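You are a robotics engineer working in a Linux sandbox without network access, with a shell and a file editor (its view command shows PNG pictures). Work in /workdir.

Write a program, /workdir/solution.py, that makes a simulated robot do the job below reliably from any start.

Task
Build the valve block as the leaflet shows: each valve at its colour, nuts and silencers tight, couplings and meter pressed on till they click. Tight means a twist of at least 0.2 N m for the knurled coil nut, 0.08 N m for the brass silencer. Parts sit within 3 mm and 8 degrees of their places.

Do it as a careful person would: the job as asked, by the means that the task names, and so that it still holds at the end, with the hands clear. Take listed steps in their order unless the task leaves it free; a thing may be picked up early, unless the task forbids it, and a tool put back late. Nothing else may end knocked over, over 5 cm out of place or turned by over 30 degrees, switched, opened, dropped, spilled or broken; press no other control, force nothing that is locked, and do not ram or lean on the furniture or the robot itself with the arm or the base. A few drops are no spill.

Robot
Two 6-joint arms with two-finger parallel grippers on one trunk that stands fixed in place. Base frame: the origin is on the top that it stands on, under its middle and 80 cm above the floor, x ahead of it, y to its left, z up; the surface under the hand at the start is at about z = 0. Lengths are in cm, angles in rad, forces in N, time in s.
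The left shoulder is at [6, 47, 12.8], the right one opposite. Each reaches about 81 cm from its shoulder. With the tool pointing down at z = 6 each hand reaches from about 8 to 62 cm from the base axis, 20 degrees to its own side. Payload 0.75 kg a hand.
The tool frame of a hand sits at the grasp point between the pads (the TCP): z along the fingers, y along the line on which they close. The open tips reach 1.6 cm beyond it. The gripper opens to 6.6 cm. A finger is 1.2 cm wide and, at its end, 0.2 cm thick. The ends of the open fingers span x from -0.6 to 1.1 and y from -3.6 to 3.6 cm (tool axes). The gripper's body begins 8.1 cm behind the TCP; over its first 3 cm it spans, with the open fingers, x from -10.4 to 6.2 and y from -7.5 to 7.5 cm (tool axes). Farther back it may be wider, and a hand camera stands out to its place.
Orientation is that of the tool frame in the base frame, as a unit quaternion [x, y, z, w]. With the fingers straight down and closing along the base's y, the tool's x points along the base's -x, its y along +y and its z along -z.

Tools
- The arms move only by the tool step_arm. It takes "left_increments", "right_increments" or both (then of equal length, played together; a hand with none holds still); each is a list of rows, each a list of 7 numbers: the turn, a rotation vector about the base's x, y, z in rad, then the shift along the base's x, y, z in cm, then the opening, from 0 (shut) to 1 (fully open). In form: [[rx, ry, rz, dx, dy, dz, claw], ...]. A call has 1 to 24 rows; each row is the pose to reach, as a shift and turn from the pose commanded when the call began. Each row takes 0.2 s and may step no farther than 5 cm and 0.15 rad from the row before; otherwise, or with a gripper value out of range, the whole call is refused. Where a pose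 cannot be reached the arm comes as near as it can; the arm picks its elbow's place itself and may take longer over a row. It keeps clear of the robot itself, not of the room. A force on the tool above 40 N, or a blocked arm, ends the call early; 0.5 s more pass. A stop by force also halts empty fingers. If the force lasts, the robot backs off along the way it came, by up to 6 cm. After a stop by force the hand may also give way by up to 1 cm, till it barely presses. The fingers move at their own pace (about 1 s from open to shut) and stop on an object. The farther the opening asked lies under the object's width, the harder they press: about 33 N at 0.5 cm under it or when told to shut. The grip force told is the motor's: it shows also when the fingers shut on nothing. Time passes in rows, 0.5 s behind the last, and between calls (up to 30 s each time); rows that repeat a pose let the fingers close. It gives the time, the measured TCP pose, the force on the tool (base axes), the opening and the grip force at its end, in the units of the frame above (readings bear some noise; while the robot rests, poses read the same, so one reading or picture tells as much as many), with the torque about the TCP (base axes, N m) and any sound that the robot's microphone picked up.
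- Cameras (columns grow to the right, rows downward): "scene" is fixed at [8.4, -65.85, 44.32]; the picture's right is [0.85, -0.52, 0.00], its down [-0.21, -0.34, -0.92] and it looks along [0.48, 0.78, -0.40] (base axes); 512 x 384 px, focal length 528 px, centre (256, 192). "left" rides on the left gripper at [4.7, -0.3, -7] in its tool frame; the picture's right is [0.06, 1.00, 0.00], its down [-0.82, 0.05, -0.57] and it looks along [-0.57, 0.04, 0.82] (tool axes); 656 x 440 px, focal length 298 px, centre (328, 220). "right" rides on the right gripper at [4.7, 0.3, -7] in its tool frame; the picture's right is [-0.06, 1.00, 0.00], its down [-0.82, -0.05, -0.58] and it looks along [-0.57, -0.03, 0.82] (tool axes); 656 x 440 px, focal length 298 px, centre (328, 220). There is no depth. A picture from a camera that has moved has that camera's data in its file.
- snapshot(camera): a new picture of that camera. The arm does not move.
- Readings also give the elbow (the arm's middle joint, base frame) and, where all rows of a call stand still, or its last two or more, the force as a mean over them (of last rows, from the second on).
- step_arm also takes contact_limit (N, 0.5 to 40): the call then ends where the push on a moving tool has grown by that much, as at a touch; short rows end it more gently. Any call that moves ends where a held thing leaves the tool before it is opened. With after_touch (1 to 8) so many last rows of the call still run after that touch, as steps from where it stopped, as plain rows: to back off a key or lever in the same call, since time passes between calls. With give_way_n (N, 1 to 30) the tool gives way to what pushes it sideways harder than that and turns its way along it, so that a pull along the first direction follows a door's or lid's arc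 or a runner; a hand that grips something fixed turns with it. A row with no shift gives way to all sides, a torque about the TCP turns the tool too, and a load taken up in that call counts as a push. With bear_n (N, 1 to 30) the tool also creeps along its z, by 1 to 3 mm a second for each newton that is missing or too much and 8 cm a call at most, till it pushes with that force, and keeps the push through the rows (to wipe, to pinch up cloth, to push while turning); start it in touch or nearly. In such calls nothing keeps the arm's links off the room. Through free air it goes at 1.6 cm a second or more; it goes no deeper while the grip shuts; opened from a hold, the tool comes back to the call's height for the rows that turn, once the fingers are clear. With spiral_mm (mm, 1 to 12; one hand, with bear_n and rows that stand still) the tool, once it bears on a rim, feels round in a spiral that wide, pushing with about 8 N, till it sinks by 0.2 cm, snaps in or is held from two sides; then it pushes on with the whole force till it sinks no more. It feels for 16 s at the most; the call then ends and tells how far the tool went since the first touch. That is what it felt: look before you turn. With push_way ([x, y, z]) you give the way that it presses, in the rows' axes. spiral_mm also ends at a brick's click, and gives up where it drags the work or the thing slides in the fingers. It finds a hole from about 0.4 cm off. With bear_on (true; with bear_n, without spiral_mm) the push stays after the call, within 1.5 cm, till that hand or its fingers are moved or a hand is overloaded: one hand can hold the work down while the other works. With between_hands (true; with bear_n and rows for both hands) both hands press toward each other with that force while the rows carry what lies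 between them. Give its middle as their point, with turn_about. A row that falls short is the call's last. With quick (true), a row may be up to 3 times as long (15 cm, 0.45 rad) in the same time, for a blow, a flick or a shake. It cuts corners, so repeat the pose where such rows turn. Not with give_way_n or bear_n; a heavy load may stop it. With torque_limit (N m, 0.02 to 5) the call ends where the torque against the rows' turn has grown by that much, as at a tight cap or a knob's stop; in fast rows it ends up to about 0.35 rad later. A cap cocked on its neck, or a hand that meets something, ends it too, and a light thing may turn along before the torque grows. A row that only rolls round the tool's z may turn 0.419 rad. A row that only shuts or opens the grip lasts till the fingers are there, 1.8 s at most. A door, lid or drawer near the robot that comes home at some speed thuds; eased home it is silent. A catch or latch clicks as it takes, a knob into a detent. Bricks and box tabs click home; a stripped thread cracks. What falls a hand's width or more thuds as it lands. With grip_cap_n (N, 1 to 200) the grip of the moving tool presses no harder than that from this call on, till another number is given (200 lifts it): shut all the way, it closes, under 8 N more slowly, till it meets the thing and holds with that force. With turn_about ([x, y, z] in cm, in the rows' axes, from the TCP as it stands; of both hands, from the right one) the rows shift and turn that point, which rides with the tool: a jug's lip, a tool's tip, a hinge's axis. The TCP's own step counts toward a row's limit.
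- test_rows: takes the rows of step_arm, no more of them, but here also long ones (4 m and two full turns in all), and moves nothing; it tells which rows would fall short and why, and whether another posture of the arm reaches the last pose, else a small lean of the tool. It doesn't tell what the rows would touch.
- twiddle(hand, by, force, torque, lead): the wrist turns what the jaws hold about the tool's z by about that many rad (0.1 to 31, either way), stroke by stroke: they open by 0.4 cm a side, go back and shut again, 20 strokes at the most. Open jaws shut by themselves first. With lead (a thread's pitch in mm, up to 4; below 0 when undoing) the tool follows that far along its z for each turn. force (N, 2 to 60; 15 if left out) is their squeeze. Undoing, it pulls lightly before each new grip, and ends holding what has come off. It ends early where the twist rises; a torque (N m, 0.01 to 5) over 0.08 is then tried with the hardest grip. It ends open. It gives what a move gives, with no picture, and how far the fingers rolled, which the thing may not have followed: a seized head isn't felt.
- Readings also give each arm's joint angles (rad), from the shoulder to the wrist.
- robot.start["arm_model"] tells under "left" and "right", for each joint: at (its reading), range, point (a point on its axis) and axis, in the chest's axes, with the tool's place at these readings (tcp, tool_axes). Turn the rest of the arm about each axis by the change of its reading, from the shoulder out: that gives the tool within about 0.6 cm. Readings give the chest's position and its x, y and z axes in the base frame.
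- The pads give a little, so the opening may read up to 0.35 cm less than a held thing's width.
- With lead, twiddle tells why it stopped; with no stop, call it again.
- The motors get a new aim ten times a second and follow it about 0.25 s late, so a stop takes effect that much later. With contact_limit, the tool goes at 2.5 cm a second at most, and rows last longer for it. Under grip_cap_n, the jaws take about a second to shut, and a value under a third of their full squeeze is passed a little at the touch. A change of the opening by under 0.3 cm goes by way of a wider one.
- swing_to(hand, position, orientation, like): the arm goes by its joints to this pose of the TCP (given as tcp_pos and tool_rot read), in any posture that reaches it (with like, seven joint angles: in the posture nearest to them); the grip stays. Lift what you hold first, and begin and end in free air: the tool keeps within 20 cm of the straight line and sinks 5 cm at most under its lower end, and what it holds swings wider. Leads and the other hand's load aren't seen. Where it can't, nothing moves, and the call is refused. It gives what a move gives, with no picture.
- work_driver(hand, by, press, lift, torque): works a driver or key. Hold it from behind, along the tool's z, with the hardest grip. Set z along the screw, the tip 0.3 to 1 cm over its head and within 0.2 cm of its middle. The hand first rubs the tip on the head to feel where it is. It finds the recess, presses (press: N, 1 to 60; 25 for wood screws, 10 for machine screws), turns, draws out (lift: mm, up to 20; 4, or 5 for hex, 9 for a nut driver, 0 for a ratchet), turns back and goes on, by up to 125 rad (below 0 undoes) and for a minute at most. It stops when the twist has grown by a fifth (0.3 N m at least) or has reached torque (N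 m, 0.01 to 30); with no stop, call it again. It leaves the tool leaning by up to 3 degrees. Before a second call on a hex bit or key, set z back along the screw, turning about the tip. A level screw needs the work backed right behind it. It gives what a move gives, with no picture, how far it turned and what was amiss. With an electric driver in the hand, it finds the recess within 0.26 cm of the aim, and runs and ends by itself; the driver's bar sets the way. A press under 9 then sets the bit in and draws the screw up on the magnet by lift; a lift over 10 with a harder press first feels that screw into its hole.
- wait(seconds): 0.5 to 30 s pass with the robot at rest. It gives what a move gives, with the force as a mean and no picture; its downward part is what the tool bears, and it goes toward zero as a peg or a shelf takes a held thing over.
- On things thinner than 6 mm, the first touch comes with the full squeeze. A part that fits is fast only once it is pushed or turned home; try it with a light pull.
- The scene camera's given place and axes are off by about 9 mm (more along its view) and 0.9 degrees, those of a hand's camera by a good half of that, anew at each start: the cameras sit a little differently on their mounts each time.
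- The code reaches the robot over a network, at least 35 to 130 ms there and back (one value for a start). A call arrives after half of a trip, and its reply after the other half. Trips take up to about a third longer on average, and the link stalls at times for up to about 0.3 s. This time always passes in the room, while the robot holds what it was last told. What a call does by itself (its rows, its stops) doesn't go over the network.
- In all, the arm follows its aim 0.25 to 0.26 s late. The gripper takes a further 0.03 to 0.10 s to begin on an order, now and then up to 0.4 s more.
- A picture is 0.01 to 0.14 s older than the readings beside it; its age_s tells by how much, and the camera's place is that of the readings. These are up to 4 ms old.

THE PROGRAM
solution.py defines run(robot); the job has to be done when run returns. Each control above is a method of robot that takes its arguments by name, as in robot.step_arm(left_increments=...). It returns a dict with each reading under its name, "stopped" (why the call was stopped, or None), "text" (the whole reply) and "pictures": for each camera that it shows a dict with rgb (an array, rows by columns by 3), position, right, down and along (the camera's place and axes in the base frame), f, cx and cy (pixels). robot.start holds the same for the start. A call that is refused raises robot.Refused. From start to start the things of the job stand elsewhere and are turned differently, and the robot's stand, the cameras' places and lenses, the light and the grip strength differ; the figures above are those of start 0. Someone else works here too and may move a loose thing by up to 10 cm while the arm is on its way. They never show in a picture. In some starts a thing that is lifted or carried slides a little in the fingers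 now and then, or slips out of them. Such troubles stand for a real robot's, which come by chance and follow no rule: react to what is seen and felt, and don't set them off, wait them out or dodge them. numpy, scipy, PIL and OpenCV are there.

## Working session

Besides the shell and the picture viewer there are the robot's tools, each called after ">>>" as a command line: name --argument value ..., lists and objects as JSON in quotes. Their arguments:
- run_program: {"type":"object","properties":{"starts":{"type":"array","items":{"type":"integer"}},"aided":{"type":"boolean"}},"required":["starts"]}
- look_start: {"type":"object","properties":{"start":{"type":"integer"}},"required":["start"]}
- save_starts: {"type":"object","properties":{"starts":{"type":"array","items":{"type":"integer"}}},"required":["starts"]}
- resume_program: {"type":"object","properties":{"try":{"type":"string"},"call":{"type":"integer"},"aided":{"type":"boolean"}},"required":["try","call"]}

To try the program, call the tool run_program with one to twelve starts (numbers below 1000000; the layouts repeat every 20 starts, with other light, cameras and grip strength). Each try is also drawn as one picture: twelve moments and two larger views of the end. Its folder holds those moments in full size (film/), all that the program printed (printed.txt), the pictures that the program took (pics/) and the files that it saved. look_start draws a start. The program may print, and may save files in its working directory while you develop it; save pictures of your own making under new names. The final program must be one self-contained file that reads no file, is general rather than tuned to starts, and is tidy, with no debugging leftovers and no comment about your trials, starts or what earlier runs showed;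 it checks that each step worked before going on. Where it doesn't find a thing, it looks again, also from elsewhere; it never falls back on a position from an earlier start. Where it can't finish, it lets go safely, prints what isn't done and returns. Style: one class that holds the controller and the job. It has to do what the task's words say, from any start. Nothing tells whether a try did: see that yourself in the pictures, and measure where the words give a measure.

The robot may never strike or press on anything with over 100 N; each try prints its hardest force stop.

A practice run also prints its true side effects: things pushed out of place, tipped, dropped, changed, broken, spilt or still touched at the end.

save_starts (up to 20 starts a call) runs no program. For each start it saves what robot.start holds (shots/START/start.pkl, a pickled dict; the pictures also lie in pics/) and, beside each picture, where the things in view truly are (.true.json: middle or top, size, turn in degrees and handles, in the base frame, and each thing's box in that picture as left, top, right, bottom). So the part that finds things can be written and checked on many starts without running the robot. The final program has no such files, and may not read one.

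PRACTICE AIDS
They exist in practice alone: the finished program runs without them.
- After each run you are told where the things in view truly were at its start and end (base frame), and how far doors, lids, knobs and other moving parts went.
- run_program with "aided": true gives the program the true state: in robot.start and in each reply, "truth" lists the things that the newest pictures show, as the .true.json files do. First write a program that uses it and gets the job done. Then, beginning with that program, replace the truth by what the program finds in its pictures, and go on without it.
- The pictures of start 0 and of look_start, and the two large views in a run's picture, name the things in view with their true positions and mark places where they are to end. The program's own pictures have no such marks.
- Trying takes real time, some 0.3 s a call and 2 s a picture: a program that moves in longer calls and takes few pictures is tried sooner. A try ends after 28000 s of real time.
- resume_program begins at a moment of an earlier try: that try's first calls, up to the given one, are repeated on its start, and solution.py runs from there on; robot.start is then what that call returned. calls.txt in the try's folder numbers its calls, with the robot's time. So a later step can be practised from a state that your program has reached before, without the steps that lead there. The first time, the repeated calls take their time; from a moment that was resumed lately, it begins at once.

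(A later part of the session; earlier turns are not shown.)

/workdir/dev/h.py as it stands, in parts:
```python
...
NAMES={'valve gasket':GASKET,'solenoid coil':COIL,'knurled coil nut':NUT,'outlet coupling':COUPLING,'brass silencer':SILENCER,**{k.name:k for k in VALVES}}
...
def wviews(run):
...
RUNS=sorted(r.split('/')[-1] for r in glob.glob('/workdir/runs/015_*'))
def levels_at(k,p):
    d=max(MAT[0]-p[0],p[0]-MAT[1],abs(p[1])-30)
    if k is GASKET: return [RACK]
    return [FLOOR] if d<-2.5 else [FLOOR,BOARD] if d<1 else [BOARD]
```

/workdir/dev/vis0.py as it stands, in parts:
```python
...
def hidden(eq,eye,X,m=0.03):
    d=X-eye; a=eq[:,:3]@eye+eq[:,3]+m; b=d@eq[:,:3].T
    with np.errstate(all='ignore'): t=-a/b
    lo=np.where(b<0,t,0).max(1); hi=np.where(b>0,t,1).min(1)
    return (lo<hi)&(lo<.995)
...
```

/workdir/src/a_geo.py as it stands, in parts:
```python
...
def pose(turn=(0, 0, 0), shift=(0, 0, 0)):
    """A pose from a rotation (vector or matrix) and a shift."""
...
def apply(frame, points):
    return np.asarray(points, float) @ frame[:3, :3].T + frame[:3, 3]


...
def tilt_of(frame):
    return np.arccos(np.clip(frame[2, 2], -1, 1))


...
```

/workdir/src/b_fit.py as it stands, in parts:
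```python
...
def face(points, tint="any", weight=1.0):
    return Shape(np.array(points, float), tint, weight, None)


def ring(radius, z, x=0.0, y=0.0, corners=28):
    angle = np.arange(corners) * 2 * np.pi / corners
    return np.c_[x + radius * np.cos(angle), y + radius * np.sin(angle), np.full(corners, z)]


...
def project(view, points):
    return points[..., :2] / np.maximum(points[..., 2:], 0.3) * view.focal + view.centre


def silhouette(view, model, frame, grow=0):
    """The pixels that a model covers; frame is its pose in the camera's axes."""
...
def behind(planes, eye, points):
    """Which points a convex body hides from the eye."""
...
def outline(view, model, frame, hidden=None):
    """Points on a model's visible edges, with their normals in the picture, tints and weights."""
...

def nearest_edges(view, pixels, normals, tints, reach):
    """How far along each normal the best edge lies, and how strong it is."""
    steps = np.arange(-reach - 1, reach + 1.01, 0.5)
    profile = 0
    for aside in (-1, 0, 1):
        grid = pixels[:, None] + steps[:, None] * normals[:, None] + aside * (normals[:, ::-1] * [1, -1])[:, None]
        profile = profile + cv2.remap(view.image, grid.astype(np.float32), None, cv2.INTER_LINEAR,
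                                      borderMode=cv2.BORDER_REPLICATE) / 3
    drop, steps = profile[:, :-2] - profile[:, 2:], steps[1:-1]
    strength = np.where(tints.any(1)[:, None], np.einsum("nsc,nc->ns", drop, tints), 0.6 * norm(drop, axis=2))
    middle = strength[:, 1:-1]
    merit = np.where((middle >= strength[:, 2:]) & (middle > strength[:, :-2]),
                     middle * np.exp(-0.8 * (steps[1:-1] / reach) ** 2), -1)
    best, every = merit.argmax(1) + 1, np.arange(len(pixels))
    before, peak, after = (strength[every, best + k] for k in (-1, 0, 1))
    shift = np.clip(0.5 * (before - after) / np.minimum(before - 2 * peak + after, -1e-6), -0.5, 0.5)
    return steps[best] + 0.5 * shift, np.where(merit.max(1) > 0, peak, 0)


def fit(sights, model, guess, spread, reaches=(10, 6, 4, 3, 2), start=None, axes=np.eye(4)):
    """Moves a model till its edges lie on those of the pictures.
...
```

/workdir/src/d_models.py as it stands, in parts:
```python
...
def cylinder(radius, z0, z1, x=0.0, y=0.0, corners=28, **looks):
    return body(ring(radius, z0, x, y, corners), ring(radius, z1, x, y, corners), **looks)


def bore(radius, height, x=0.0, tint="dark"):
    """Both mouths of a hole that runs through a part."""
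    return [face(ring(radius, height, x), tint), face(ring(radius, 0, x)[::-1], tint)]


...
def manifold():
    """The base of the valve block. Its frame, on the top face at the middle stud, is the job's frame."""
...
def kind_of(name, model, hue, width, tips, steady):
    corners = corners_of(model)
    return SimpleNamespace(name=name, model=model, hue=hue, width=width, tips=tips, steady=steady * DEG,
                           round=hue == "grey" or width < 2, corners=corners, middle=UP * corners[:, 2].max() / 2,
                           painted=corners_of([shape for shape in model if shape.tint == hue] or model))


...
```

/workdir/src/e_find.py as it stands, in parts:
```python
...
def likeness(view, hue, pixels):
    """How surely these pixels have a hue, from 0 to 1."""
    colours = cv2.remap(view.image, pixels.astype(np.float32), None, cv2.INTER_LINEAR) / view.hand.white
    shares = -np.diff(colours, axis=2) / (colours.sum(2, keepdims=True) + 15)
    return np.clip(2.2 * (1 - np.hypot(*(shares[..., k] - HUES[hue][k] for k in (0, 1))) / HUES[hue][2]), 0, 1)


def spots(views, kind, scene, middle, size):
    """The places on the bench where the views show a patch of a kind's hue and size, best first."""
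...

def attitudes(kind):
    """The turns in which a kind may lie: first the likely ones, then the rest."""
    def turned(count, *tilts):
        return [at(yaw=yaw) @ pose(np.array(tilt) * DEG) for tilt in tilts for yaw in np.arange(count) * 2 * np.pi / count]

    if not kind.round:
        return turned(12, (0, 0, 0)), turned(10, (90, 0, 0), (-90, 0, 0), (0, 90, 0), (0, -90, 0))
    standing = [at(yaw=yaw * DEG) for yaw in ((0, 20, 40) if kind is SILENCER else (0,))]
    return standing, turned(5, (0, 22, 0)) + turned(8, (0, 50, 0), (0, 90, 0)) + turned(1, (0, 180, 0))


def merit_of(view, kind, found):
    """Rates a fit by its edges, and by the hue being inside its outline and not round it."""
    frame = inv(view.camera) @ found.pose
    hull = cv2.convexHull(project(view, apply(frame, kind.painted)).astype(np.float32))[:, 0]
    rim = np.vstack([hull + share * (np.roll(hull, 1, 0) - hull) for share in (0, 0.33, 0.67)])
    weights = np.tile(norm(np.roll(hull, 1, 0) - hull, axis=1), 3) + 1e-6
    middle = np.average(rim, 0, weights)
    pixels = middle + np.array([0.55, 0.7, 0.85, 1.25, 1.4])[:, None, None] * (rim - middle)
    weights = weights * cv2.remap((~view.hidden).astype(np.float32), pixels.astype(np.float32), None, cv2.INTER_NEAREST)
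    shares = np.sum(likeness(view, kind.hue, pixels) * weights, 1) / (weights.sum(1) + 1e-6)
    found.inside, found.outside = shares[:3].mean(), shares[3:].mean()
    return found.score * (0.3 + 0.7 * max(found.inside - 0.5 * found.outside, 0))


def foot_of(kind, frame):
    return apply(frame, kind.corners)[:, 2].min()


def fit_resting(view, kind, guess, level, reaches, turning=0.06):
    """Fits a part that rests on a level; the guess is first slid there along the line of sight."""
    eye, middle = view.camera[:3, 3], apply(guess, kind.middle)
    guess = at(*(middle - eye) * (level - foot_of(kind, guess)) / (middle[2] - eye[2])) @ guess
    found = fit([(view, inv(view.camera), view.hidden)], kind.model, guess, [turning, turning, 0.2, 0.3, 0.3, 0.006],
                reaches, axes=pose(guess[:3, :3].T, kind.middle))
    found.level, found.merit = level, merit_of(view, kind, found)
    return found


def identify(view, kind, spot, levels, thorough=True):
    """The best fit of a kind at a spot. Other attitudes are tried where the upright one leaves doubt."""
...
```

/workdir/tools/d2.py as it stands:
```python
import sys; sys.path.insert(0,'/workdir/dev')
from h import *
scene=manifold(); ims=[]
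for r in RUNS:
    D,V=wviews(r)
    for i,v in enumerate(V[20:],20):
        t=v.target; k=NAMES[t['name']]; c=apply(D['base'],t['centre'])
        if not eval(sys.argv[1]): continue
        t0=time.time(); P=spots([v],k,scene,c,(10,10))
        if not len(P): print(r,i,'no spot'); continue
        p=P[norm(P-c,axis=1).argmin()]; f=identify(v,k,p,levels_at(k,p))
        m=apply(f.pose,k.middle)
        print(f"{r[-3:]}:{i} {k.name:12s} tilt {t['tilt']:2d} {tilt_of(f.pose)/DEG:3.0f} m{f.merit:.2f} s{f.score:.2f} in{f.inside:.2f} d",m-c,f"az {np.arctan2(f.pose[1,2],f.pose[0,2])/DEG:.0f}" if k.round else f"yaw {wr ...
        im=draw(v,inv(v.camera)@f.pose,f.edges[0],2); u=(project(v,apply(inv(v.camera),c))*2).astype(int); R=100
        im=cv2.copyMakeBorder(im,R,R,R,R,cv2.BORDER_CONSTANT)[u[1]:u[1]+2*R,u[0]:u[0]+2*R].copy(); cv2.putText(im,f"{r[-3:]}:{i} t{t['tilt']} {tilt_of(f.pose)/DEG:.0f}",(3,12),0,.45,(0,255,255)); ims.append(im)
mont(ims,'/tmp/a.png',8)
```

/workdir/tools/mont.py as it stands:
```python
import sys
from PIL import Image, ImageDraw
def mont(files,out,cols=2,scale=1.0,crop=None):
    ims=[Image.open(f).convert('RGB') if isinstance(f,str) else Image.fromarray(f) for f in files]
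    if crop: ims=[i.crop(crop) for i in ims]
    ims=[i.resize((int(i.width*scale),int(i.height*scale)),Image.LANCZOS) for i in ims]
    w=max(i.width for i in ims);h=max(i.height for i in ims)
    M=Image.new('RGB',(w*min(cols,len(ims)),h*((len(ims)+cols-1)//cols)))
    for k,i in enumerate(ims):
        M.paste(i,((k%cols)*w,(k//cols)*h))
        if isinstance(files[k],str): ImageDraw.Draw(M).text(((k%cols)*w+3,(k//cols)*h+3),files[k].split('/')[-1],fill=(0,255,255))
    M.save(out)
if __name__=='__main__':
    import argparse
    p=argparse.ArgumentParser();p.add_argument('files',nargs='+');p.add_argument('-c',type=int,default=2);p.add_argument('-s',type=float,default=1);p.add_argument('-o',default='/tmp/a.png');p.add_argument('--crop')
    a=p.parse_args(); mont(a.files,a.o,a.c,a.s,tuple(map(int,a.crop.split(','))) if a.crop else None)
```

View /tmp/a.png

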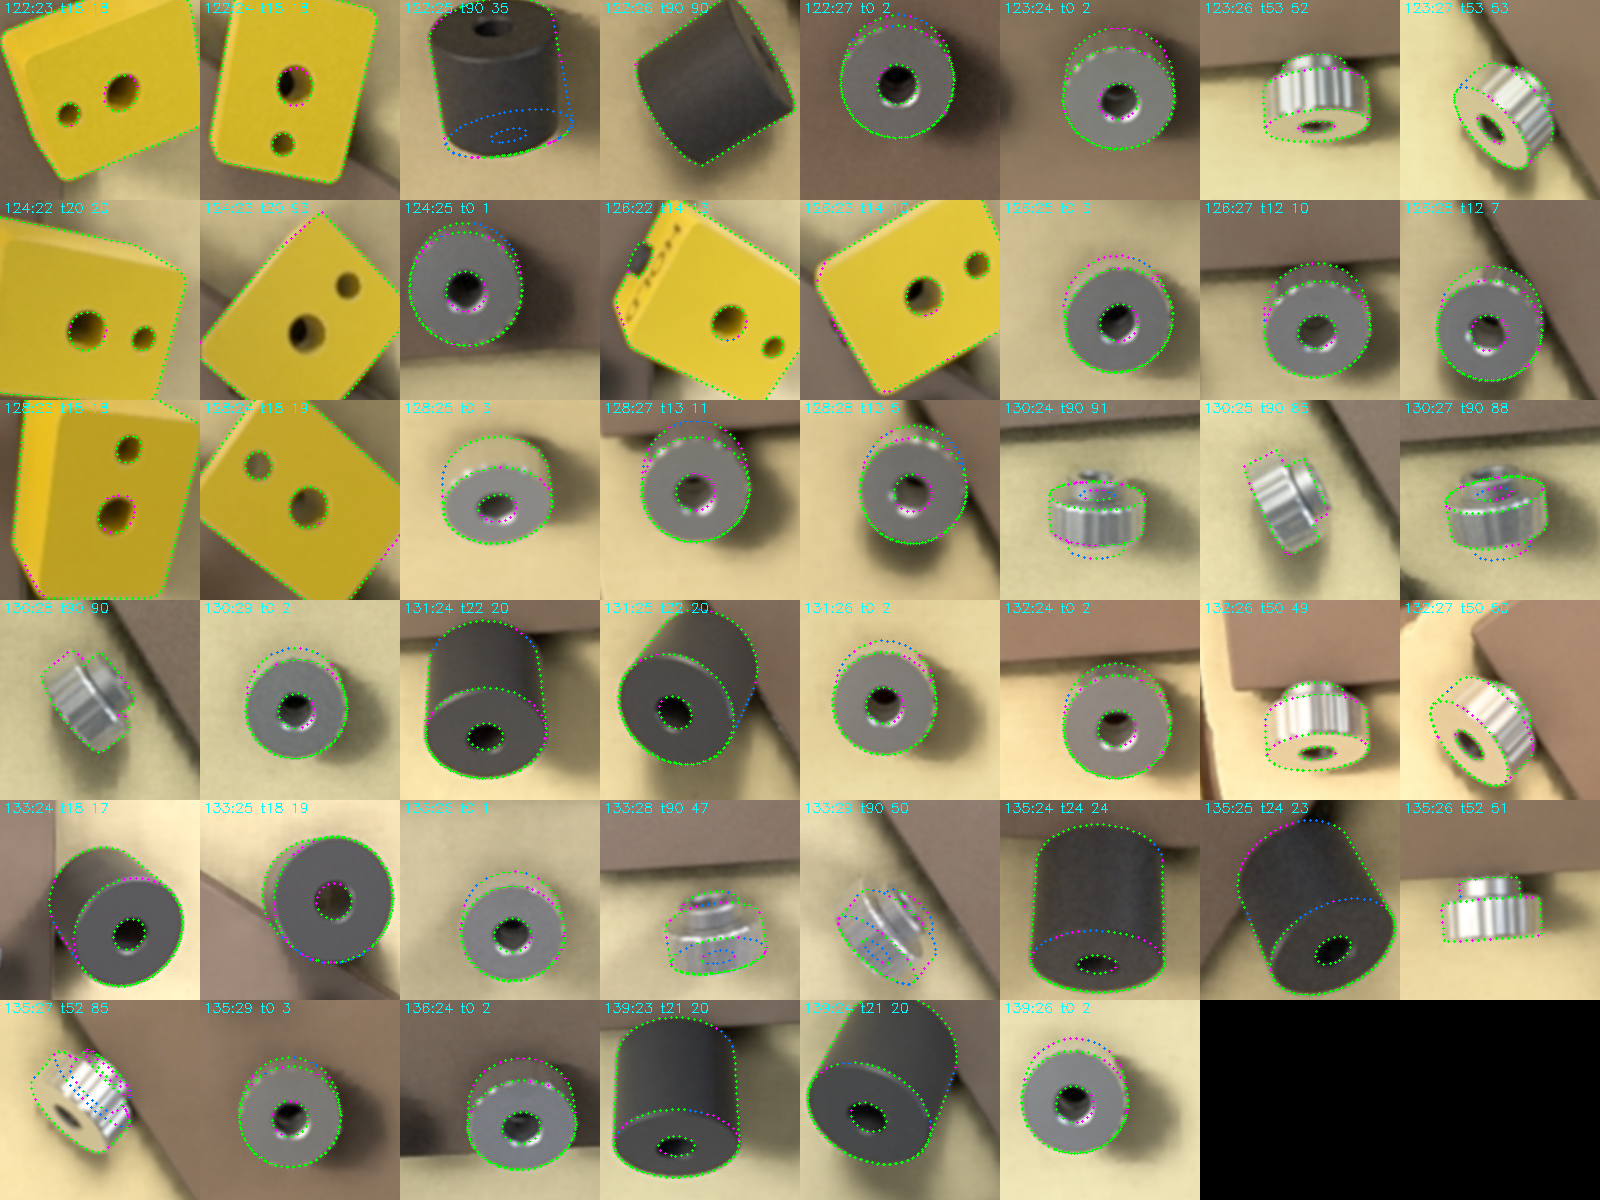

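```bash
cd /workdir; python - <<'E'
p='src/e_find.py'; s=open(p).read()
i=s.index('def attitudes')
s=s[:i]+'''def attitudes(kind):
    """The turns in which a kind may lie: first the likely ones, then the rest."""
    def turned(count, *tilts):
        return [at(yaw=yaw) @ pose(np.array(tilt) * DEG) for tilt in tilts for yaw in np.arange(count) * 2 * np.pi / count]

    if not kind.round:
        return turned(24, (0, 0, 0)), turned(20, (90, 0, 0), (-90, 0, 0), (0, 90, 0), (0, -90, 0))
    standing = [at(yaw=yaw * DEG) for yaw in ((0, 20, 40) if kind is SILENCER else (0,))]
    return standing, turned(8, (0, 22, 0)) + turned(20, (0, 50, 0), (0, 90, 0)) + turned(1, (0, 180, 0))


def foot_of(kind, frame):
    return apply(frame, kind.corners)[:, 2].min()


def rested(view, kind, frame, level):
    """Slides a part along the line of sight till it rests on a level."""
    ray = apply(frame, kind.middle) - view.camera[:3, 3]
    return at(*ray * (level - foot_of(kind, frame)) / ray[2]) @ frame


def snapped(view, kind, frame, span):
    """Shifts a part across the picture, by up to span, to where it meets the most edges; gives their share too."""
    seen = inv(view.camera) @ frame
    edges = outline(view, kind.model, seen, view.hidden)
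    if len(edges.points) < 12:
        return 0.0, frame
    scale = view.focal / apply(seen, kind.middle)[2]
    shifts = np.mgrid[-span:span:11j, -span:span:11j].reshape(2, -1).T
    pixels = project(view, apply(seen, edges.points[::2]))[:, None] + shifts * scale
    inner, outer = (cv2.remap(view.image, (pixels + side * edges.normals[::2, None]).astype(np.float32), None,
                              cv2.INTER_LINEAR, borderMode=cv2.BORDER_REPLICATE) for side in (-1.5, 1.5))
    strength = edge_strength(inner - outer, edges.tints[::2]).clip(0)
    shares = edges.weights[::2] @ (strength / (strength + 12)) / edges.weights[::2].sum()
    return shares.max(), at(*view.camera[:3, :2] @ shifts[shares.argmax()]) @ frame


def merit_of(view, kind, found):
    """Rates a fit by its edges, and by the kind's hue lying inside its outline and not round it."""
    seen = inv(view.camera) @ found.pose
    scale = view.focal / apply(seen, kind.middle)[2]
    steps = np.arange(-36, 37) * scale / 10
    pixels = (np.dstack(np.meshgrid(steps, steps)) + project(view, apply(seen, kind.middle))).astype(np.float32)
    patch = SimpleNamespace(image=pixels, focal=view.focal * 10 / scale, centre=(view.centre - pixels[0, 0]) * 10 / scale)
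    clear = cv2.remap((~view.hidden).astype(np.float32), pixels, None, cv2.INTER_NEAREST)
    hue = likeness(view, kind.hue, pixels) * clear
    inside = silhouette(patch, [face(kind.painted)], seen)
    around = silhouette(patch, kind.model, seen, 5) & ~silhouette(patch, kind.model, seen, 1)
    filled = hue[inside].sum() / (clear[inside].sum() + 1)
    spilt = hue[around].sum() / (hue[inside].sum() + 1)
    return found.score * min(1, 0.2 + filled) / (1 + 5 * spilt)


def fit_resting(view, kind, guess, level, reaches):
    """Fits a part that rests on a level."""
    guess = rested(view, kind, guess, level)
    found = fit([(view, inv(view.camera), view.hidden)], kind.model, guess, [0.06, 0.06, 0.2, 0.3, 0.3, 0.006],
                reaches, axes=pose(guess[:3, :3].T, kind.middle))
    found.level, found.merit = level, merit_of(view, kind, found)
    return found


def identify(view, kind, spot, levels, thorough=True):
    """The best fit of a kind at a spot. Other attitudes are tried where the upright one leaves doubt."""
    reach = round(view.focal / norm(spot - view.camera[:3, 3]) * 0.15) + 2
    patch = at(z=-(kind.painted[:, 2].max() + kind.painted[:, 2].min()) / 2)

    def best_of(guesses, span, keep):
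        starts = [(*snapped(view, kind, rested(view, kind, guess, level), span), level) for guess, level in guesses]
        starts = sorted(starts, key=lambda start: -start[0])[:keep]
        fits = sorted((fit_resting(view, kind, guess, level, (reach, 3)) for _, guess, level in starts),
                      key=lambda found: -found.merit)
        return max((fit_resting(view, kind, found.pose, found.level, (3, 2)) for found in fits[:3]),
                   key=lambda found: found.merit)

    def polished(best):
        for _ in range(3):
            middle = at(*apply(best.pose, kind.middle))
            nudges = [pose(step * 13 * DEG) for step in np.r_[np.eye(3), -np.eye(3), np.zeros((1, 3))]]
            other = best_of([(middle @ nudge @ inv(middle) @ best.pose, level) for nudge in nudges for level in levels], 0.3, 5)
            if other.merit < best.merit + 0.02:
                break
            best = other
        return best

    likely, unlikely = ([(at(*spot) @ turn @ patch, level) for turn in turns for level in levels] for turns in attitudes(kind))
    best = best_of(likely, 0.45, 6)
    if thorough and best.merit < 0.85:
        best = polished(best)
    if thorough and best.merit < 0.7:
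        other = polished(best_of(unlikely, 0.6, 12))
        if other.merit > best.merit + 0.04:
            best = other
    return best
'''
open(p,'w').write(s)
p='src/b_fit.py'; s=open(p).read()
s=s.replace('''    strength = np.where(tints.any(1)[:, None], np.einsum("nsc,nc->ns", drop, tints), 0.6 * norm(drop, axis=2))
''','''    strength = edge_strength(drop, tints)
''')
s=s.replace('''def nearest_edges''','''def edge_strength(drops, tints):
    """How well the drops in colour from inside to outside suit each edge's tint."""
    return np.where(tints.any(1)[:, None], np.einsum("nsc,nc->ns", drops, tints),
                    0.6 * np.sqrt(np.einsum("nsc,nsc->ns", drops, drops)))


def nearest_edges''')
open(p,'w').write(s)
E
sed -i 's/ in{f.inside:.2f}//' tools/d2.py
python tools/d2.py "t['tilt']>3 or 'nut' in t['name']"
```

```text
122:23 yellow valve tilt 18  18 m0.94 s0.94 d [-0.47  0.01 -0.33] yaw 1 0.4s
122:24 yellow valve tilt 18  21 m0.92 s0.92 d [-0.5  -0.01 -0.18] yaw 1 0.4s
122:25 coil         tilt 90  91 m0.68 s0.84 d [-0.58 -0.08 -0.11] az -178 0.5s
122:26 coil         tilt 90  90 m0.81 s0.92 d [-0.54 -0.12 -0.12] az 2 0.6s
122:27 nut          tilt  0   2 m0.76 s0.76 d [-0.6  -0.07 -0.14] az -139 0.1s
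123:24 nut          tilt  0   3 m0.84 s0.84 d [-0.34  0.43 -0.07] az -103 0.1s
123:26 nut          tilt 53  52 m0.61 s0.84 d [-0.    0.36 -0.2 ] az -1 0.7s
123:27 nut          tilt 53  53 m0.54 s0.82 d [-0.01  0.39 -0.19] az -1 0.6s
124:22 yellow valve tilt 20  20 m0.91 s0.91 d [ 0.38 -0.69 -0.19] yaw -1 0.5s
124:23 yellow valve tilt 20  16 m0.92 s0.92 d [ 0.38 -0.62 -0.2 ] yaw -1 0.3s
124:25 nut          tilt  0   2 m0.71 s0.71 d [-0.45 -0.77 -0.1 ] az -159 0.1s
126:22 yellow valve tilt 14  12 m0.92 s0.92 d [ 0.18  0.38 -0.33] yaw -1 0.1s
126:23 yellow valve tilt 14  11 m0.91 s0.91 d [ 0.22  0.39 -0.35] yaw -1 0.1s
126:25 nut          tilt  0   4 m0.73 s0.77 d [ 0.29  0.35 -0.07] az 32 0.1s
126:27 nut          tilt 12  11 m0.81 s0.82 d [ 0.46  0.35 -0.17] az -0 0.1s
126:28 nut          tilt 12   8 m0.79 s0.79 d [ 0.5   0.31 -0.2 ] az 16 0.1s
128:23 yellow valve tilt 18  18 m0.89 s0.89 d [-0.12 -0.09 -0.1 ] yaw -0 0.1s
128:24 yellow valve tilt 18  19 m0.92 s0.92 d [-0.09 -0.11  0.03] yaw -0 0.2s
128:25 nut          tilt  0   2 m0.67 s0.81 d [-0.56 -0.14  0.04] az 32 0.4s
128:27 nut          tilt 13  12 m0.75 s0.76 d [-0.54 -0.12 -0.05] az -5 0.1s
128:28 nut          tilt 13   7 m0.71 s0.71 d [-0.47 -0.21 -0.11] az 24 0.1s
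130:24 nut          tilt 90  86 m0.56 s0.64 d [ 0.11 -0.13 -0.01] az -2 0.6s
130:25 nut          tilt 90  79 m0.60 s0.65 d [ 0.25 -0.21 -0.01] az -11 0.6s
130:27 nut          tilt 90  89 m0.57 s0.67 d [ 0.05 -0.16 -0.  ] az 5 0.3s
130:28 nut          tilt 90  90 m0.60 s0.69 d [ 0.05 -0.23 -0.  ] az 5 0.6s
130:29 nut          tilt  0   2 m0.78 s0.81 d [-0.06 -0.15  0.08] az 31 0.1s
131:24 coil         tilt 22  20 m0.86 s0.86 d [-0.01 -0.41 -0.04] az 1 0.2s
131:25 coil         tilt 22  20 m0.82 s0.82 d [ 0.06 -0.41 -0.13] az -1 0.1s
131:26 nut          tilt  0   2 m0.72 s0.78 d [-0.22 -0.39  0.14] az 3 0.1s
132:24 nut          tilt  0   2 m0.84 s0.84 d [ 0.47  0.32 -0.03] az 141 0.1s
132:26 nut          tilt 50  49 m0.57 s0.80 d [ 0.62  0.34 -0.07] az 0 0.7s
132:27 nut          tilt 50  49 m0.53 s0.81 d [ 0.65  0.35 -0.07] az -2 0.6s
133:24 coil         tilt 18  17 m0.80 s0.86 d [ 0.45  0.35 -0.16] az 94 0.2s
133:25 coil         tilt 18  19 m0.58 s0.72 d [ 0.46  0.35 -0.13] az 91 0.5s
133:26 nut          tilt  0   1 m0.79 s0.83 d [ 0.61  0.23 -0.03] az 53 0.1s
133:28 nut          tilt 90  86 m0.56 s0.63 d [ 0.77  0.26 -0.05] az 7 0.4s
133:29 nut          tilt 90  90 m0.57 s0.67 d [ 0.72  0.3  -0.05] az 4 0.4s
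135:24 coil         tilt 24  22 m0.85 s0.85 d [ 0.43 -0.04 -0.14] az -0 0.2s
135:25 coil         tilt 24  23 m0.79 s0.79 d [ 0.39 -0.04 -0.01] az 0 0.2s
135:26 nut          tilt 52  51 m0.63 s0.69 d [ 0.18 -0.29  0.09] az 1 0.6s
135:27 nut          tilt 52  53 m0.58 s0.79 d [ 0.22 -0.36  0.1 ] az 1 0.5s
135:29 nut          tilt  0   3 m0.76 s0.76 d [ 0.15 -0.29  0.15] az -143 0.1s
136:24 nut          tilt  0   2 m0.87 s0.89 d [0.1  0.47 0.27] az -114 0.0s
139:23 coil         tilt 21  20 m0.85 s0.85 d [ 0.12 -0.62 -0.22] az 1 0.2s
139:24 coil         tilt 21  20 m0.86 s0.86 d [ 0.09 -0.6  -0.13] az -2 0.2s
139:26 nut          tilt  0   2 m0.76 s0.78 d [-0.2  -0.64 -0.06] az 13 0.1s
```

View /tmp/a.png

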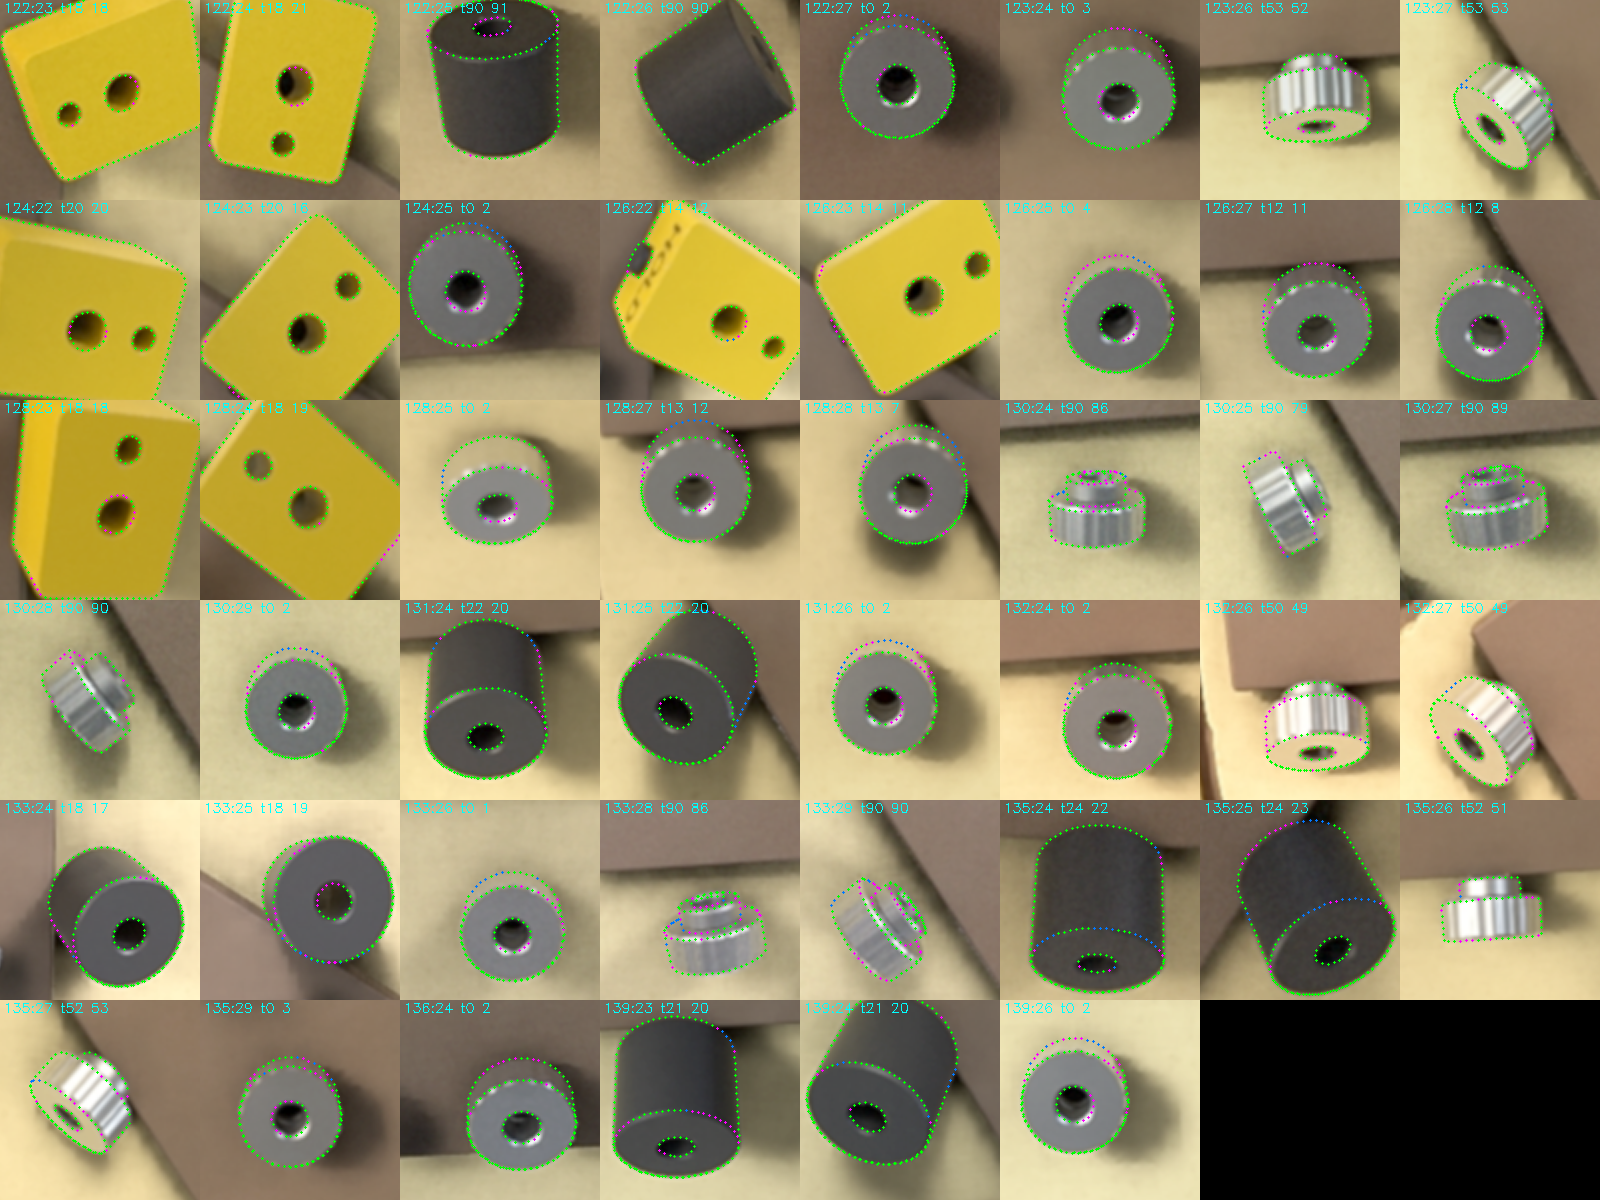

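```bash
cd /workdir; cat > tools/n3.py <<'E'
import sys; sys.path.insert(0,'/workdir/dev')
from h import *
scene=manifold(); S=[]
for r in RUNS:
    D,V=wviews(r)
    for i,v in enumerate(V[20:],20):
        t=v.target; k=NAMES[t['name']]; c=apply(D['base'],t['centre'])
        if k is not NUT: continue
        P=spots([v],k,scene,c,(10,10)); p=P[norm(P-c,axis=1).argmin()]; f=identify(v,k,p,levels_at(k,p)); S.append((v,f,t['tilt']))
def mk(p):
    R,z0,z1,rt,rb,ri,rf=p
    return kind_of("nut", [cylinder(R, z0, z1-.01, weight=0.5), cylinder(rb, 0, z0, weight=0.5), face(ring(rt, z1)),
                   face(ring(R-.01, z0)[::-1], weight=0.3), face(ring(rf, 0)[::-1], weight=0.5),*bore(ri, z1, tint="any")], "grey", 2.6, 0.45, 42)
def ev(p):
    k=mk(p); F=[fit_resting(v,k,f.pose,f.level,(3,2,2)) for v,f,t in S]; return np.mean([f.score for f in F]),F
p=np.array([1.28,.55,1.47,1.265,.78,.45,.76]); b=ev(p)[0]; print(b)
for step in(.05,.05,.025,.025):
    for i in range(7):
        for s in(1,-1):
            q=p.copy(); q[i]+=s*step; e=ev(q)[0]
            if e>b: b,p=e,q; break
    print(np.round(p,3).tolist(),b)
print([(t,round(tilt_of(f.pose)/DEG),round(f.score,2)) for f,(_,_,t) in zip(ev(p)[1],S)])
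E
python tools/n3.py
cat > tools/d3.py <<'E'
import sys; sys.path.insert(0,'/workdir/dev')
from h import *
scene=manifold()
def best_views(V,p,n):
    out=[]
    for v in V:
        c=apply(inv(v.camera),p+ring(2,0,corners=8)); u=project(v,c).round().astype(int)
        if c[:,2].min()>1 and (u>=0).all() and (u<[656,440]).all() and not v.hidden[u[:,1],u[:,0]].any():
            if not any(behind(s.planes,v.camera[:3,3],p[None])[0] for s in scene if s.planes is not None): out.append(v)
    return sorted(out,key=lambda v:norm(v.camera[:3,3]-p)**2/(v.camera[2,3]-p[2]))[:n]
for r in RUNS:
    D,V=wviews(r); t0=time.time(); out=[]
    c=apply(D['base'],[36,0,0])[:2]
    for k in KINDS:
        P=spots(V[:20],k,scene,c,(52,100)); T=[t for t in D['truth'] if t['kind']]
        good=[];bad=[]
        for p in P:
            best=None
            for v in best_views(V[:20],p,1):
                Q=spots([v],k,scene,p,(9,9))
                if len(Q) and norm(Q-p,axis=1).min()<1.5:
                    f=identify(v,k,Q[norm(Q-p,axis=1).argmin()],levels_at(k,p))
                    if best is None or f.merit>best.merit: best=f
            t=min(T,key=lambda t:norm(t['c'][:2]-p[:2])); near=norm(t['c'][:2]-p[:2])<2
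            m=best.merit if best else 0
            if near and t['kind'] is k: good.append(f"{m:.2f}"+(f"(t{t['tilt']}/{tilt_of(best.pose)/DEG:.0f})" if best and(t['tilt']>3 or tilt_of(best.pose)>8*DEG) else ''))
            elif m>.3: bad.append(f"{m:.2f}@"+(t['kind'].name if near else f'{p[0]:.0f},{p[1]:.0f}'))
        out.append(f"{k.name[:4]} {' '.join(good)} [{' '.join(bad)}]".replace(' []',''))
    print(r[-3:],round(time.time()-t0,1),' | '.join(out),flush=True)
E
python tools/d3.py
```

```text
0.7606388191738352
[1.28, 0.5, 1.42, 1.265, 0.83, 0.4, 0.81] 0.7794919367175622
[1.28, 0.5, 1.42, 1.265, 0.83, 0.4, 0.86] 0.779816527713858
[1.28, 0.475, 1.42, 1.265, 0.83, 0.425, 0.86] 0.7869616411050855
[1.28, 0.45, 1.42, 1.265, 0.83, 0.425, 0.86] 0.7893836166311372
[(0, 2, np.float64(0.78)), (0, 2, np.float64(0.86)), (53, 53, np.float64(0.87)), (53, 53, np.float64(0.84)), (0, 3, np.float64(0.77)), (0, 4, np.float64(0.79)), (12, 11, np.float64(0.83)), (12, 8, np.float64(0.81)), (0, 2, np.float64(0.81)), (13, 12, np.float64(0.79)), (13, 7, np.float64(0.75)), (90, 88, np.float64(0.74)), (90, 79, np.float64(0.65)), (90, 89, np.float64(0.76)), (90, 91, np.float64(0.7)), (0, 2, np.float64(0.84)), (0, 2, np.float64(0.8)), (0, 3, np.float64(0.86)), (50, 50, np.float64(0.84)), (50, 49, np.float64(0.84)), (0, 2, np.float64(0.8)), (90, 88, np.float64(0.73)), (90, 89, np.float64(0.66)), (52, 51, np.float64(0.72)), (52, 53, np.float64(0.79)), (0, 4, np.float64(0.81)), (0, 2, np.float64(0.86)), (0, 2, np.float64(0.79))]
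122 21.9 gask 0.92 0.92 0.91 | red  0.90 | yell 0.90(t18/17) | blue 0.94 | coil 0.66 0.72 0.71(t90/92) | nut 0.84 0.81 0.85 | coup 0.78 0.83 0.85 | sile 0.57 [0.58@-3,-25] | mete  [0.76@6,19 0.45@1,55]
123 15.4 gask 0.90 0.89 0.86 | red  0.85 | yell 0.85 | blue 0.89 | coil 0.60 0.59 0.46 | nut 0.84 0.84 0.61(t53/50) [0.34@coil 0.35@coil] | coup 0.87 0.79 0.80 | sile 0.70 0.57 | mete  [0.72@5,18]
124 20.6 gask 0.91 0.92 0.92 | red  0.95 | yell 0.72(t20/4) | blue 0.91 | coil 0.75 0.68 0.50 | nut 0.70(t0/26) 0.64 0.70 [0.33@coil 0.46@coil] | coup 0.74 0.81 0.79 | sile 0.48 [0.53@0,-26] | mete  [0.72@5,18 0.43@1,56]
126 26.3 gask 0.92 0.89 0.91 | red  0.92 | yell 0.94(t14/13) | blue 0.91 | coil 0.78 0.72 0.09 | nut 0.63 0.76(t12/8) 0.66 | coup 0.83 0.80 0.78 | sile 0.69 [0.54@-3,-28] | mete  [0.71@4,21 0.30@coil 0.41@3,50 0.44@1,56]
128 18.8 gask 0.92 0.89 0.91 | red  0.83 | yell 0.88(t18/17) | blue 0.86 [0.31@-4,45] | coil 0.68 0.67 0.52 | nut 0.64 0.70(t13/6) 0.66 | coup 0.76 0.74 0.78 | sile 0.62 [0.50@-0,-25] | mete  [0.57@6,18]
130 29.0 gask 0.91 0.91 0.88 | red  0.93 | yell 0.87 | blue 0.91 | coil 0.68 0.66 0.61 | nut 0.69 0.63(t90/93) 0.64(t90/23) [0.47@coil] | coup 0.86 0.84 0.87 | sile 0.67 [0.62@0,-27] | mete  [0.72@5,19 0.47@1,56 0.46@3,50]
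131 23.3 gask 0.90 0.91 0.91 | red  0.94 | yell 0.93 | blue 0.94 | coil 0.83(t22/19) 0.67 0.66 [0.34@nut 0.32@nut] | nut 0.81 0.68 0.76 | coup 0.84 0.80 0.87 | sile 0.69 [0.80@-7,-23] | mete  [0.83@6,19 0.45@2,55]
132 22.1 gask 0.88 0.91 0.91 | red  0.94 | yell 0.90 | blue 0.84 | coil 0.69 0.63 0.00 [0.32@nut] | nut 0.81 0.84 0.63(t50/50) [0.36@coil 0.44@coil] | coup 0.78 0.84 0.83 | sile 0.68 [0.72@-8,-23] | mete  [0.83@6,19 0.33@4,49 0.45@1,54]
133 22.3 gask 0.93 0.91 0.92 | red  0.93 | yell 0.92 | blue 0.95 | coil 0.82 0.77(t18/17) 0.72 [0.30@nut 0.33@nut] | nut 0.72 0.75 0.61(t90/90) [0.36@coil] | coup 0.83 0.82 0.84 | sile 0.62 [0.64@-6,-29] | mete  [0.73@5,19 0.36@3,50]
135 21.5 gask 0.91 0.92 0.91 | red  0.92 | yell 0.86 | blue 0.86 | coil 0.77 0.79(t24/22) 0.68 | nut 0.80 0.77 0.64(t52/49) | coup 0.88 0.84 0.83 | sile 0.62 [0.61@-1,-28] | mete  [0.82@5,20]
136 19.9 gask 0.92 0.92 0.92 | red  0.90 | yell 0.89 | blue 0.94 | coil 0.65 0.53 0.72 | nut 0.89 0.84 0.86 | coup 0.86 0.81 0.85 | sile 0.53 [0.64@-0,-25] | mete  [0.74@4,19]
139 25.6 gask 0.89 0.90 0.88 | red  0.91 | yell 0.90 | blue 0.93 | coil 0.73 0.85(t21/19) 0.81 [0.30@nut 0.34@nut] | nut 0.72 0.81 0.71 | coup 0.85 0.83 0.81 | sile 0.75 [0.58@-4,-28] | mete  [0.77@6,19 0.38@4,50 0.43@2,55]
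```

```bash
cd /workdir; ls runs | tr '\n' ' '; ls runs/012_start29 runs/014*; grep -h -i -E "bear_n|snap" runs/01[1-4]*/printed.txt | cut -c1-420 | head -40
```

```text
002_start2 003_start0 004_start0 005_start0 006_start0 007_start100 007_start101 007_start102 007_start103 007_start104 007_start105 007_start106 007_start107 007_start108 007_start109 007_start110 007_start111 008_start0 008_start103 009_start0 010_start9 011_start29 011_start9 012_start29 012_start9 013_start29 014_start29 015_start122 015_start123 015_start124 015_start126 015_start128 015_start130 015_start131 015_start132 015_start133 015_start135 015_start136 015_start139 runs/012_start29:
calls.txt
coil_hover.pkl
film
film.png
gasket_hover.pkl
log.pkl
nut_down.pkl
nut_hover.pkl
nut_on.pkl
pics
printed.txt
solution.py
stack.pkl
valve_hover.pkl

runs/014_start29:
calls.txt
film
film.png
log.pkl
pics
printed.txt
solution.py
{'bear_n': 6, 'spiral_mm': 5} t 82.9 F [-0.9, 1.9, 1.8] M [0.18, 0.05, 0.01] w 3.1 27.9 lag [  0.06   1.19  12.43  -0.39 -13.78   0.42]  
{'bear_n': 6, 'spiral_mm': 5} t 120.8 F [0.0, -1.3, 3.2] M [0.19, 0.08, 0.02] w 3.1 27.6 lag [ -0.33   0.89  13.92   0.13 -15.11  -0.12]  ['the left tool went since the first touch: [0.01, 0.09, -5.12]']
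{'bear_n': 6, 'spiral_mm': 5} t 165.1 F [4.8, 4.4, 8.6] M [-0.42, 0.06, -0.03] w 2.86 28.1 lag [  0.04   0.41   9.81  -0.71 -10.77   0.82]  ['the right tool went since the first touch: [0.07, 0.19, -0.17]']
{'bear_n': 4} t 189.1 F [-4.1, -6.7, 2.4] M [0.05, -0.03, -0.02] w 2.48 28.2 lag [ 1.23  0.11  2.21  0.36 -2.18 -0.11]  
{'bear_n': 4} t 241.2 F [1.8, 5.7, 11.6] M [-0.38, 0.24, -0.07] w 1.39 27.6 lag [-0.63  0.79  0.65  1.43 -1.25 -0.8 ]  
{'bear_n': 8} t 243.5 F [-0.1, -0.1, 10.8] M [-0.3, 0.21, 0.0] w 1.39 28.1 lag [ 0.03  0.01 -0.01 -0.08 -0.15  0.05]  
{'bear_n': 12} t 245.8 F [0.6, 2.0, 14.2] M [-0.38, 0.23, -0.01] w 1.39 28.0 lag [-0.01 -0.12  0.25  0.08 -0.71 -0.02]  
{'bear_n': 20} t 248.1 F [1.3, -0.3, 19.9] M [-0.48, 0.33, -0.04] w 1.4 28.1 lag [-0.3   0.15  0.53 -0.28 -1.63  0.04]  
{'bear_n': 30} t 250.5 F [-0.3, -4.7, 31.9] M [-0.78, 0.5, 0.06] w 1.39 27.6 lag [-0.6   0.28  0.87 -0.17 -1.97 -0.38]  
{'bear_n': 4} t 276.6 F [-1.1, 0.9, 14.4] M [-0.35, 0.23, -0.02] w 1.55 28.4 lag [ 1.28  3.39  3.21 -0.53 -4.04  0.88]  
{'bear_n': 6, 'spiral_mm': 5} t 83.2 F [-1.4, 0.9, 2.5] M [0.22, 0.11, -0.02] w 3.09 31.0 lag [  0.04   0.76  13.47  -0.05 -14.52   0.33]  ['the left tool went since the first touch: [0.0, -0.05, -4.71]']
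{'bear_n': 6, 'spiral_mm': 5} t 82.4 F [-0.2, -1.3, 3.9] M [0.18, 0.12, -0.01] w 3.1 28.0 lag [  0.08  -0.16  14.54  -0.03 -15.28  -0.34]  ['the left tool went since the first touch: [-0.03, 0.12, -4.67]']
{'bear_n': 6, 'spiral_mm': 5} t 123.0 F [2.3, -4.1, 3.6] M [0.19, 0.0, 0.03] w 3.1 28.1 lag [ -0.25   1.7   15.    -0.27 -15.34  -0.18]  
{'bear_n': 6, 'spiral_mm': 5} t 157.7 F [-0.6, -0.8, 1.1] M [-0.09, 0.04, -0.02] w 2.86 28.1 lag [  0.06  -1.23  12.67  -0.24 -12.62   0.21] stopped in row 2 (right hand): it sank and bears again, or is held from two sides; the commanded pose is now the measured one ['the right tool went since the first touch: [-0.05, -0.09, -2.65]']
{'bear_n': 5, 'spiral_mm': 3} t 187.1 F [2.7, 5.8, 4.3] M [-0.21, 0.02, -0.01] w 2.48 27.7 lag [-0.28 -1.37  4.34  0.15 -3.98 -0.19] stopped in row 2 (right hand): it sank and bears again, or is held from two sides; the commanded pose is now the measured one ['the right tool went since the first touch: [-0.03, -0.35, -0.56]']
roll {'bear_n': 4} t 189.3 F [6.6, 10.4, 3.9] M [-0.24, 0.04, -0.01] w 0.0 15.1 lag [0. 0. 0. 0. 0. 0.] stopped in row 8 (right hand): the held thing left the tool; the commanded pose is now the measured one 
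roll {'bear_n': 4, 'torque_limit': 0.15} t 194.1 F [-3.8, 12.6, 13.3] M [-0.24, -0.1, 0.12] w 0.0 14.8 lag [   3.16    1.73   -2.76    1.85    2.21 -360.47]  
roll {'bear_n': 4, 'torque_limit': 0.15} t 203.6 F [3.6, 6.9, 2.3] M [-0.24, 0.02, 0.0] w 0.0 21.3 lag [0. 0. 0. 0. 0. 0.] stopped in row 9 (right hand): the torque grew by the amount asked; the commanded pose is now the measured one 
{'bear_n': 6, 'spiral_mm': 5} t 79.6 F [2.1, -5.1, 1.2] M [0.16, 0.0, 0.0] w 3.09 30.6 lag [  0.01   0.98  12.55  -0.09 -13.74   0.21] stopped in row 2 (left hand): it sank and bears again, or is held from two sides; the commanded pose is now the measured one ['the left tool went since the first touch: [0.01, -0.02, -0.9]']
{'bear_n': 6, 'spiral_mm': 5} t 122.4 F [0.1, -0.7, 3.5] M [0.23, 0.19, -0.03] w 3.1 31.2 lag [  0.16   0.97  15.13   0.17 -15.28   0.01]  ['the left tool went since the first touch: [0.01, 0.0, -4.81]']
{'bear_n': 6, 'spiral_mm': 5} t 162.9 F [-0.4, -0.6, 2.8] M [-0.01, -0.04, -0.01] w 2.86 31.5 lag [ -0.26   0.38   9.87  -0.27 -10.85   0.03] stopped in row 2 (right hand): it sank and bears again, or is held from two sides; the commanded pose is now the measured one ['the right tool went since the first touch: [0.0, -0.01, -2.6]']
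{'bear_n': 5, 'spiral_mm': 3} t 201.4 F [1.0, 4.2, 17.8] M [-0.42, 0.19, 0.03] w 2.42 31.2 lag [-0.37 -1.25  4.14  0.5  -4.4  -0.81]  ['the right tool went since the first touch: [-0.12, -0.07, -0.12]']
roll {'bear_n': 4} t 203.5 F [0.2, 1.9, 0.4] M [0.22, -0.03, -0.05] w 0.0 24.2 lag [0. 0. 0. 0. 0. 0.] stopped in row 6 (right hand): the held thing left the tool; the commanded pose is now the measured one 
roll {'bear_n': 4, 'torque_limit': 0.15} t 207.2 F [-7.2, -4.1, 8.5] M [-0.23, 0.07, 0.1] w 0.0 24.0 lag [   2.23    1.52   -1.91    1.16    1.76 -360.39]  
roll {'bear_n': 4, 'torque_limit': 0.15} t 215.5 F [-6.0, -11.4, -1.7] M [0.17, -0.17, 0.02] w 0.0 24.4 lag [0. 0. 0. 0. 0. 0.] stopped in row 4 (right hand): the torque grew by the amount asked; the commanded pose is now the measured one 
{'bear_n': 6, 'spiral_mm': 4} t 181.0 F [2.4, 6.4, 2.9] M [-0.19, 0.18, -0.03] w 1.4 28.1 lag [-0.04  0.21  1.03  0.05 -2.21 -0.33] stopped in row 2 (right hand): it sank and bears again, or is held from two sides; the commanded pose is now the measured one ['the right tool went since the first touch: [0.02, 0.04, -0.56]']
{'bear_n': 10} t 183.3 F [0.5, 2.1, 12.8] M [-0.38, 0.23, -0.01] w 1.4 28.3 lag [-0.01 -0.19  0.7  -0.05 -1.01  0.04]  ['heard: snap']
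{'bear_n': 15} t 185.7 F [-1.1, -2.5, 17.7] M [-0.44, 0.25, 0.0] w 1.39 28.0 lag [-0.   -0.13  0.31  0.06 -0.65 -0.  ]  
{'bear_n': 20} t 188.1 F [-3.2, -8.2, 20.0] M [-0.54, 0.26, 0.01] w 1.31 28.4 lag [-0.06  0.36  0.21 -0.18 -0.78 -0.1 ]  
{'bear_n': 28} t 190.4 F [-4.1, -7.5, 30.8] M [-0.81, 0.33, -0.03] w 1.3 28.3 lag [-0.05  0.08  0.55 -0.01 -1.25  0.11]  
{'bear_n': 20, 'spiral_mm': 4} t 222.5 F [2.3, 6.2, 3.8] M [-0.23, 0.12, -0.01] w 1.3 28.5 lag [ 0.12  2.86  4.65  0.05 -7.79  0.75] stopped in row 2 (right hand): it sank and bears again, or is held from two sides; the commanded pose is now the measured one ['the right tool went since the first touch: [-0.08, -0.03, -2.21]', 'heard: snap']
{'bear_n': 5, 'spiral_mm': 3} t 260.7 F [8.6, 17.2, 5.1] M [-0.1, 0.17, -0.05] w 1.57 27.9 lag [-0.58  0.35  1.02  0.65 -2.78 -1.09]  ['the right tool went since the first touch: [0.13, 0.09, -0.2]']
{'bear_n': 6, 'spiral_mm': 4} t 327.3 F [3.4, -4.6, 6.6] M [0.39, 0.43, -0.01] w 3.8 27.9 lag [-0.62  1.81 -0.19  1.23 -0.32 -0.87] stopped in row 2 (left hand): it sank and bears again, or is held from two sides; the commanded pose is now the measured one ['the left tool went since the first touch: [0.02, 0.0, -0.1]', 'heard: snap']
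{'bear_n': 10} t 329.6 F [0.6, -0.1, 13.5] M [0.36, 0.44, 0.0] w 3.8 28.0 lag [ 0.04 -0.28  0.46 -0.12 -0.74  0.1 ]  
{'bear_n': 15} t 332.0 F [-1.4, 2.4, 15.7] M [0.35, 0.42, 0.06] w 3.8 27.9 lag [-0.05 -0.27  0.45  0.13 -0.79 -0.09]  
{'bear_n': 20} t 334.4 F [-4.1, 5.4, 20.6] M [0.36, 0.34, 0.05] w 3.8 27.7 lag [ 0.04 -0.07  0.15 -0.07 -0.42  0.08]  
{'bear_n': 28} t 336.7 F [-6.1, 8.9, 29.4] M [0.31, 0.38, 0.02] w 3.8 28.5 lag [ 0.04  0.03  0.56  0.07 -1.41  0.03]  
```

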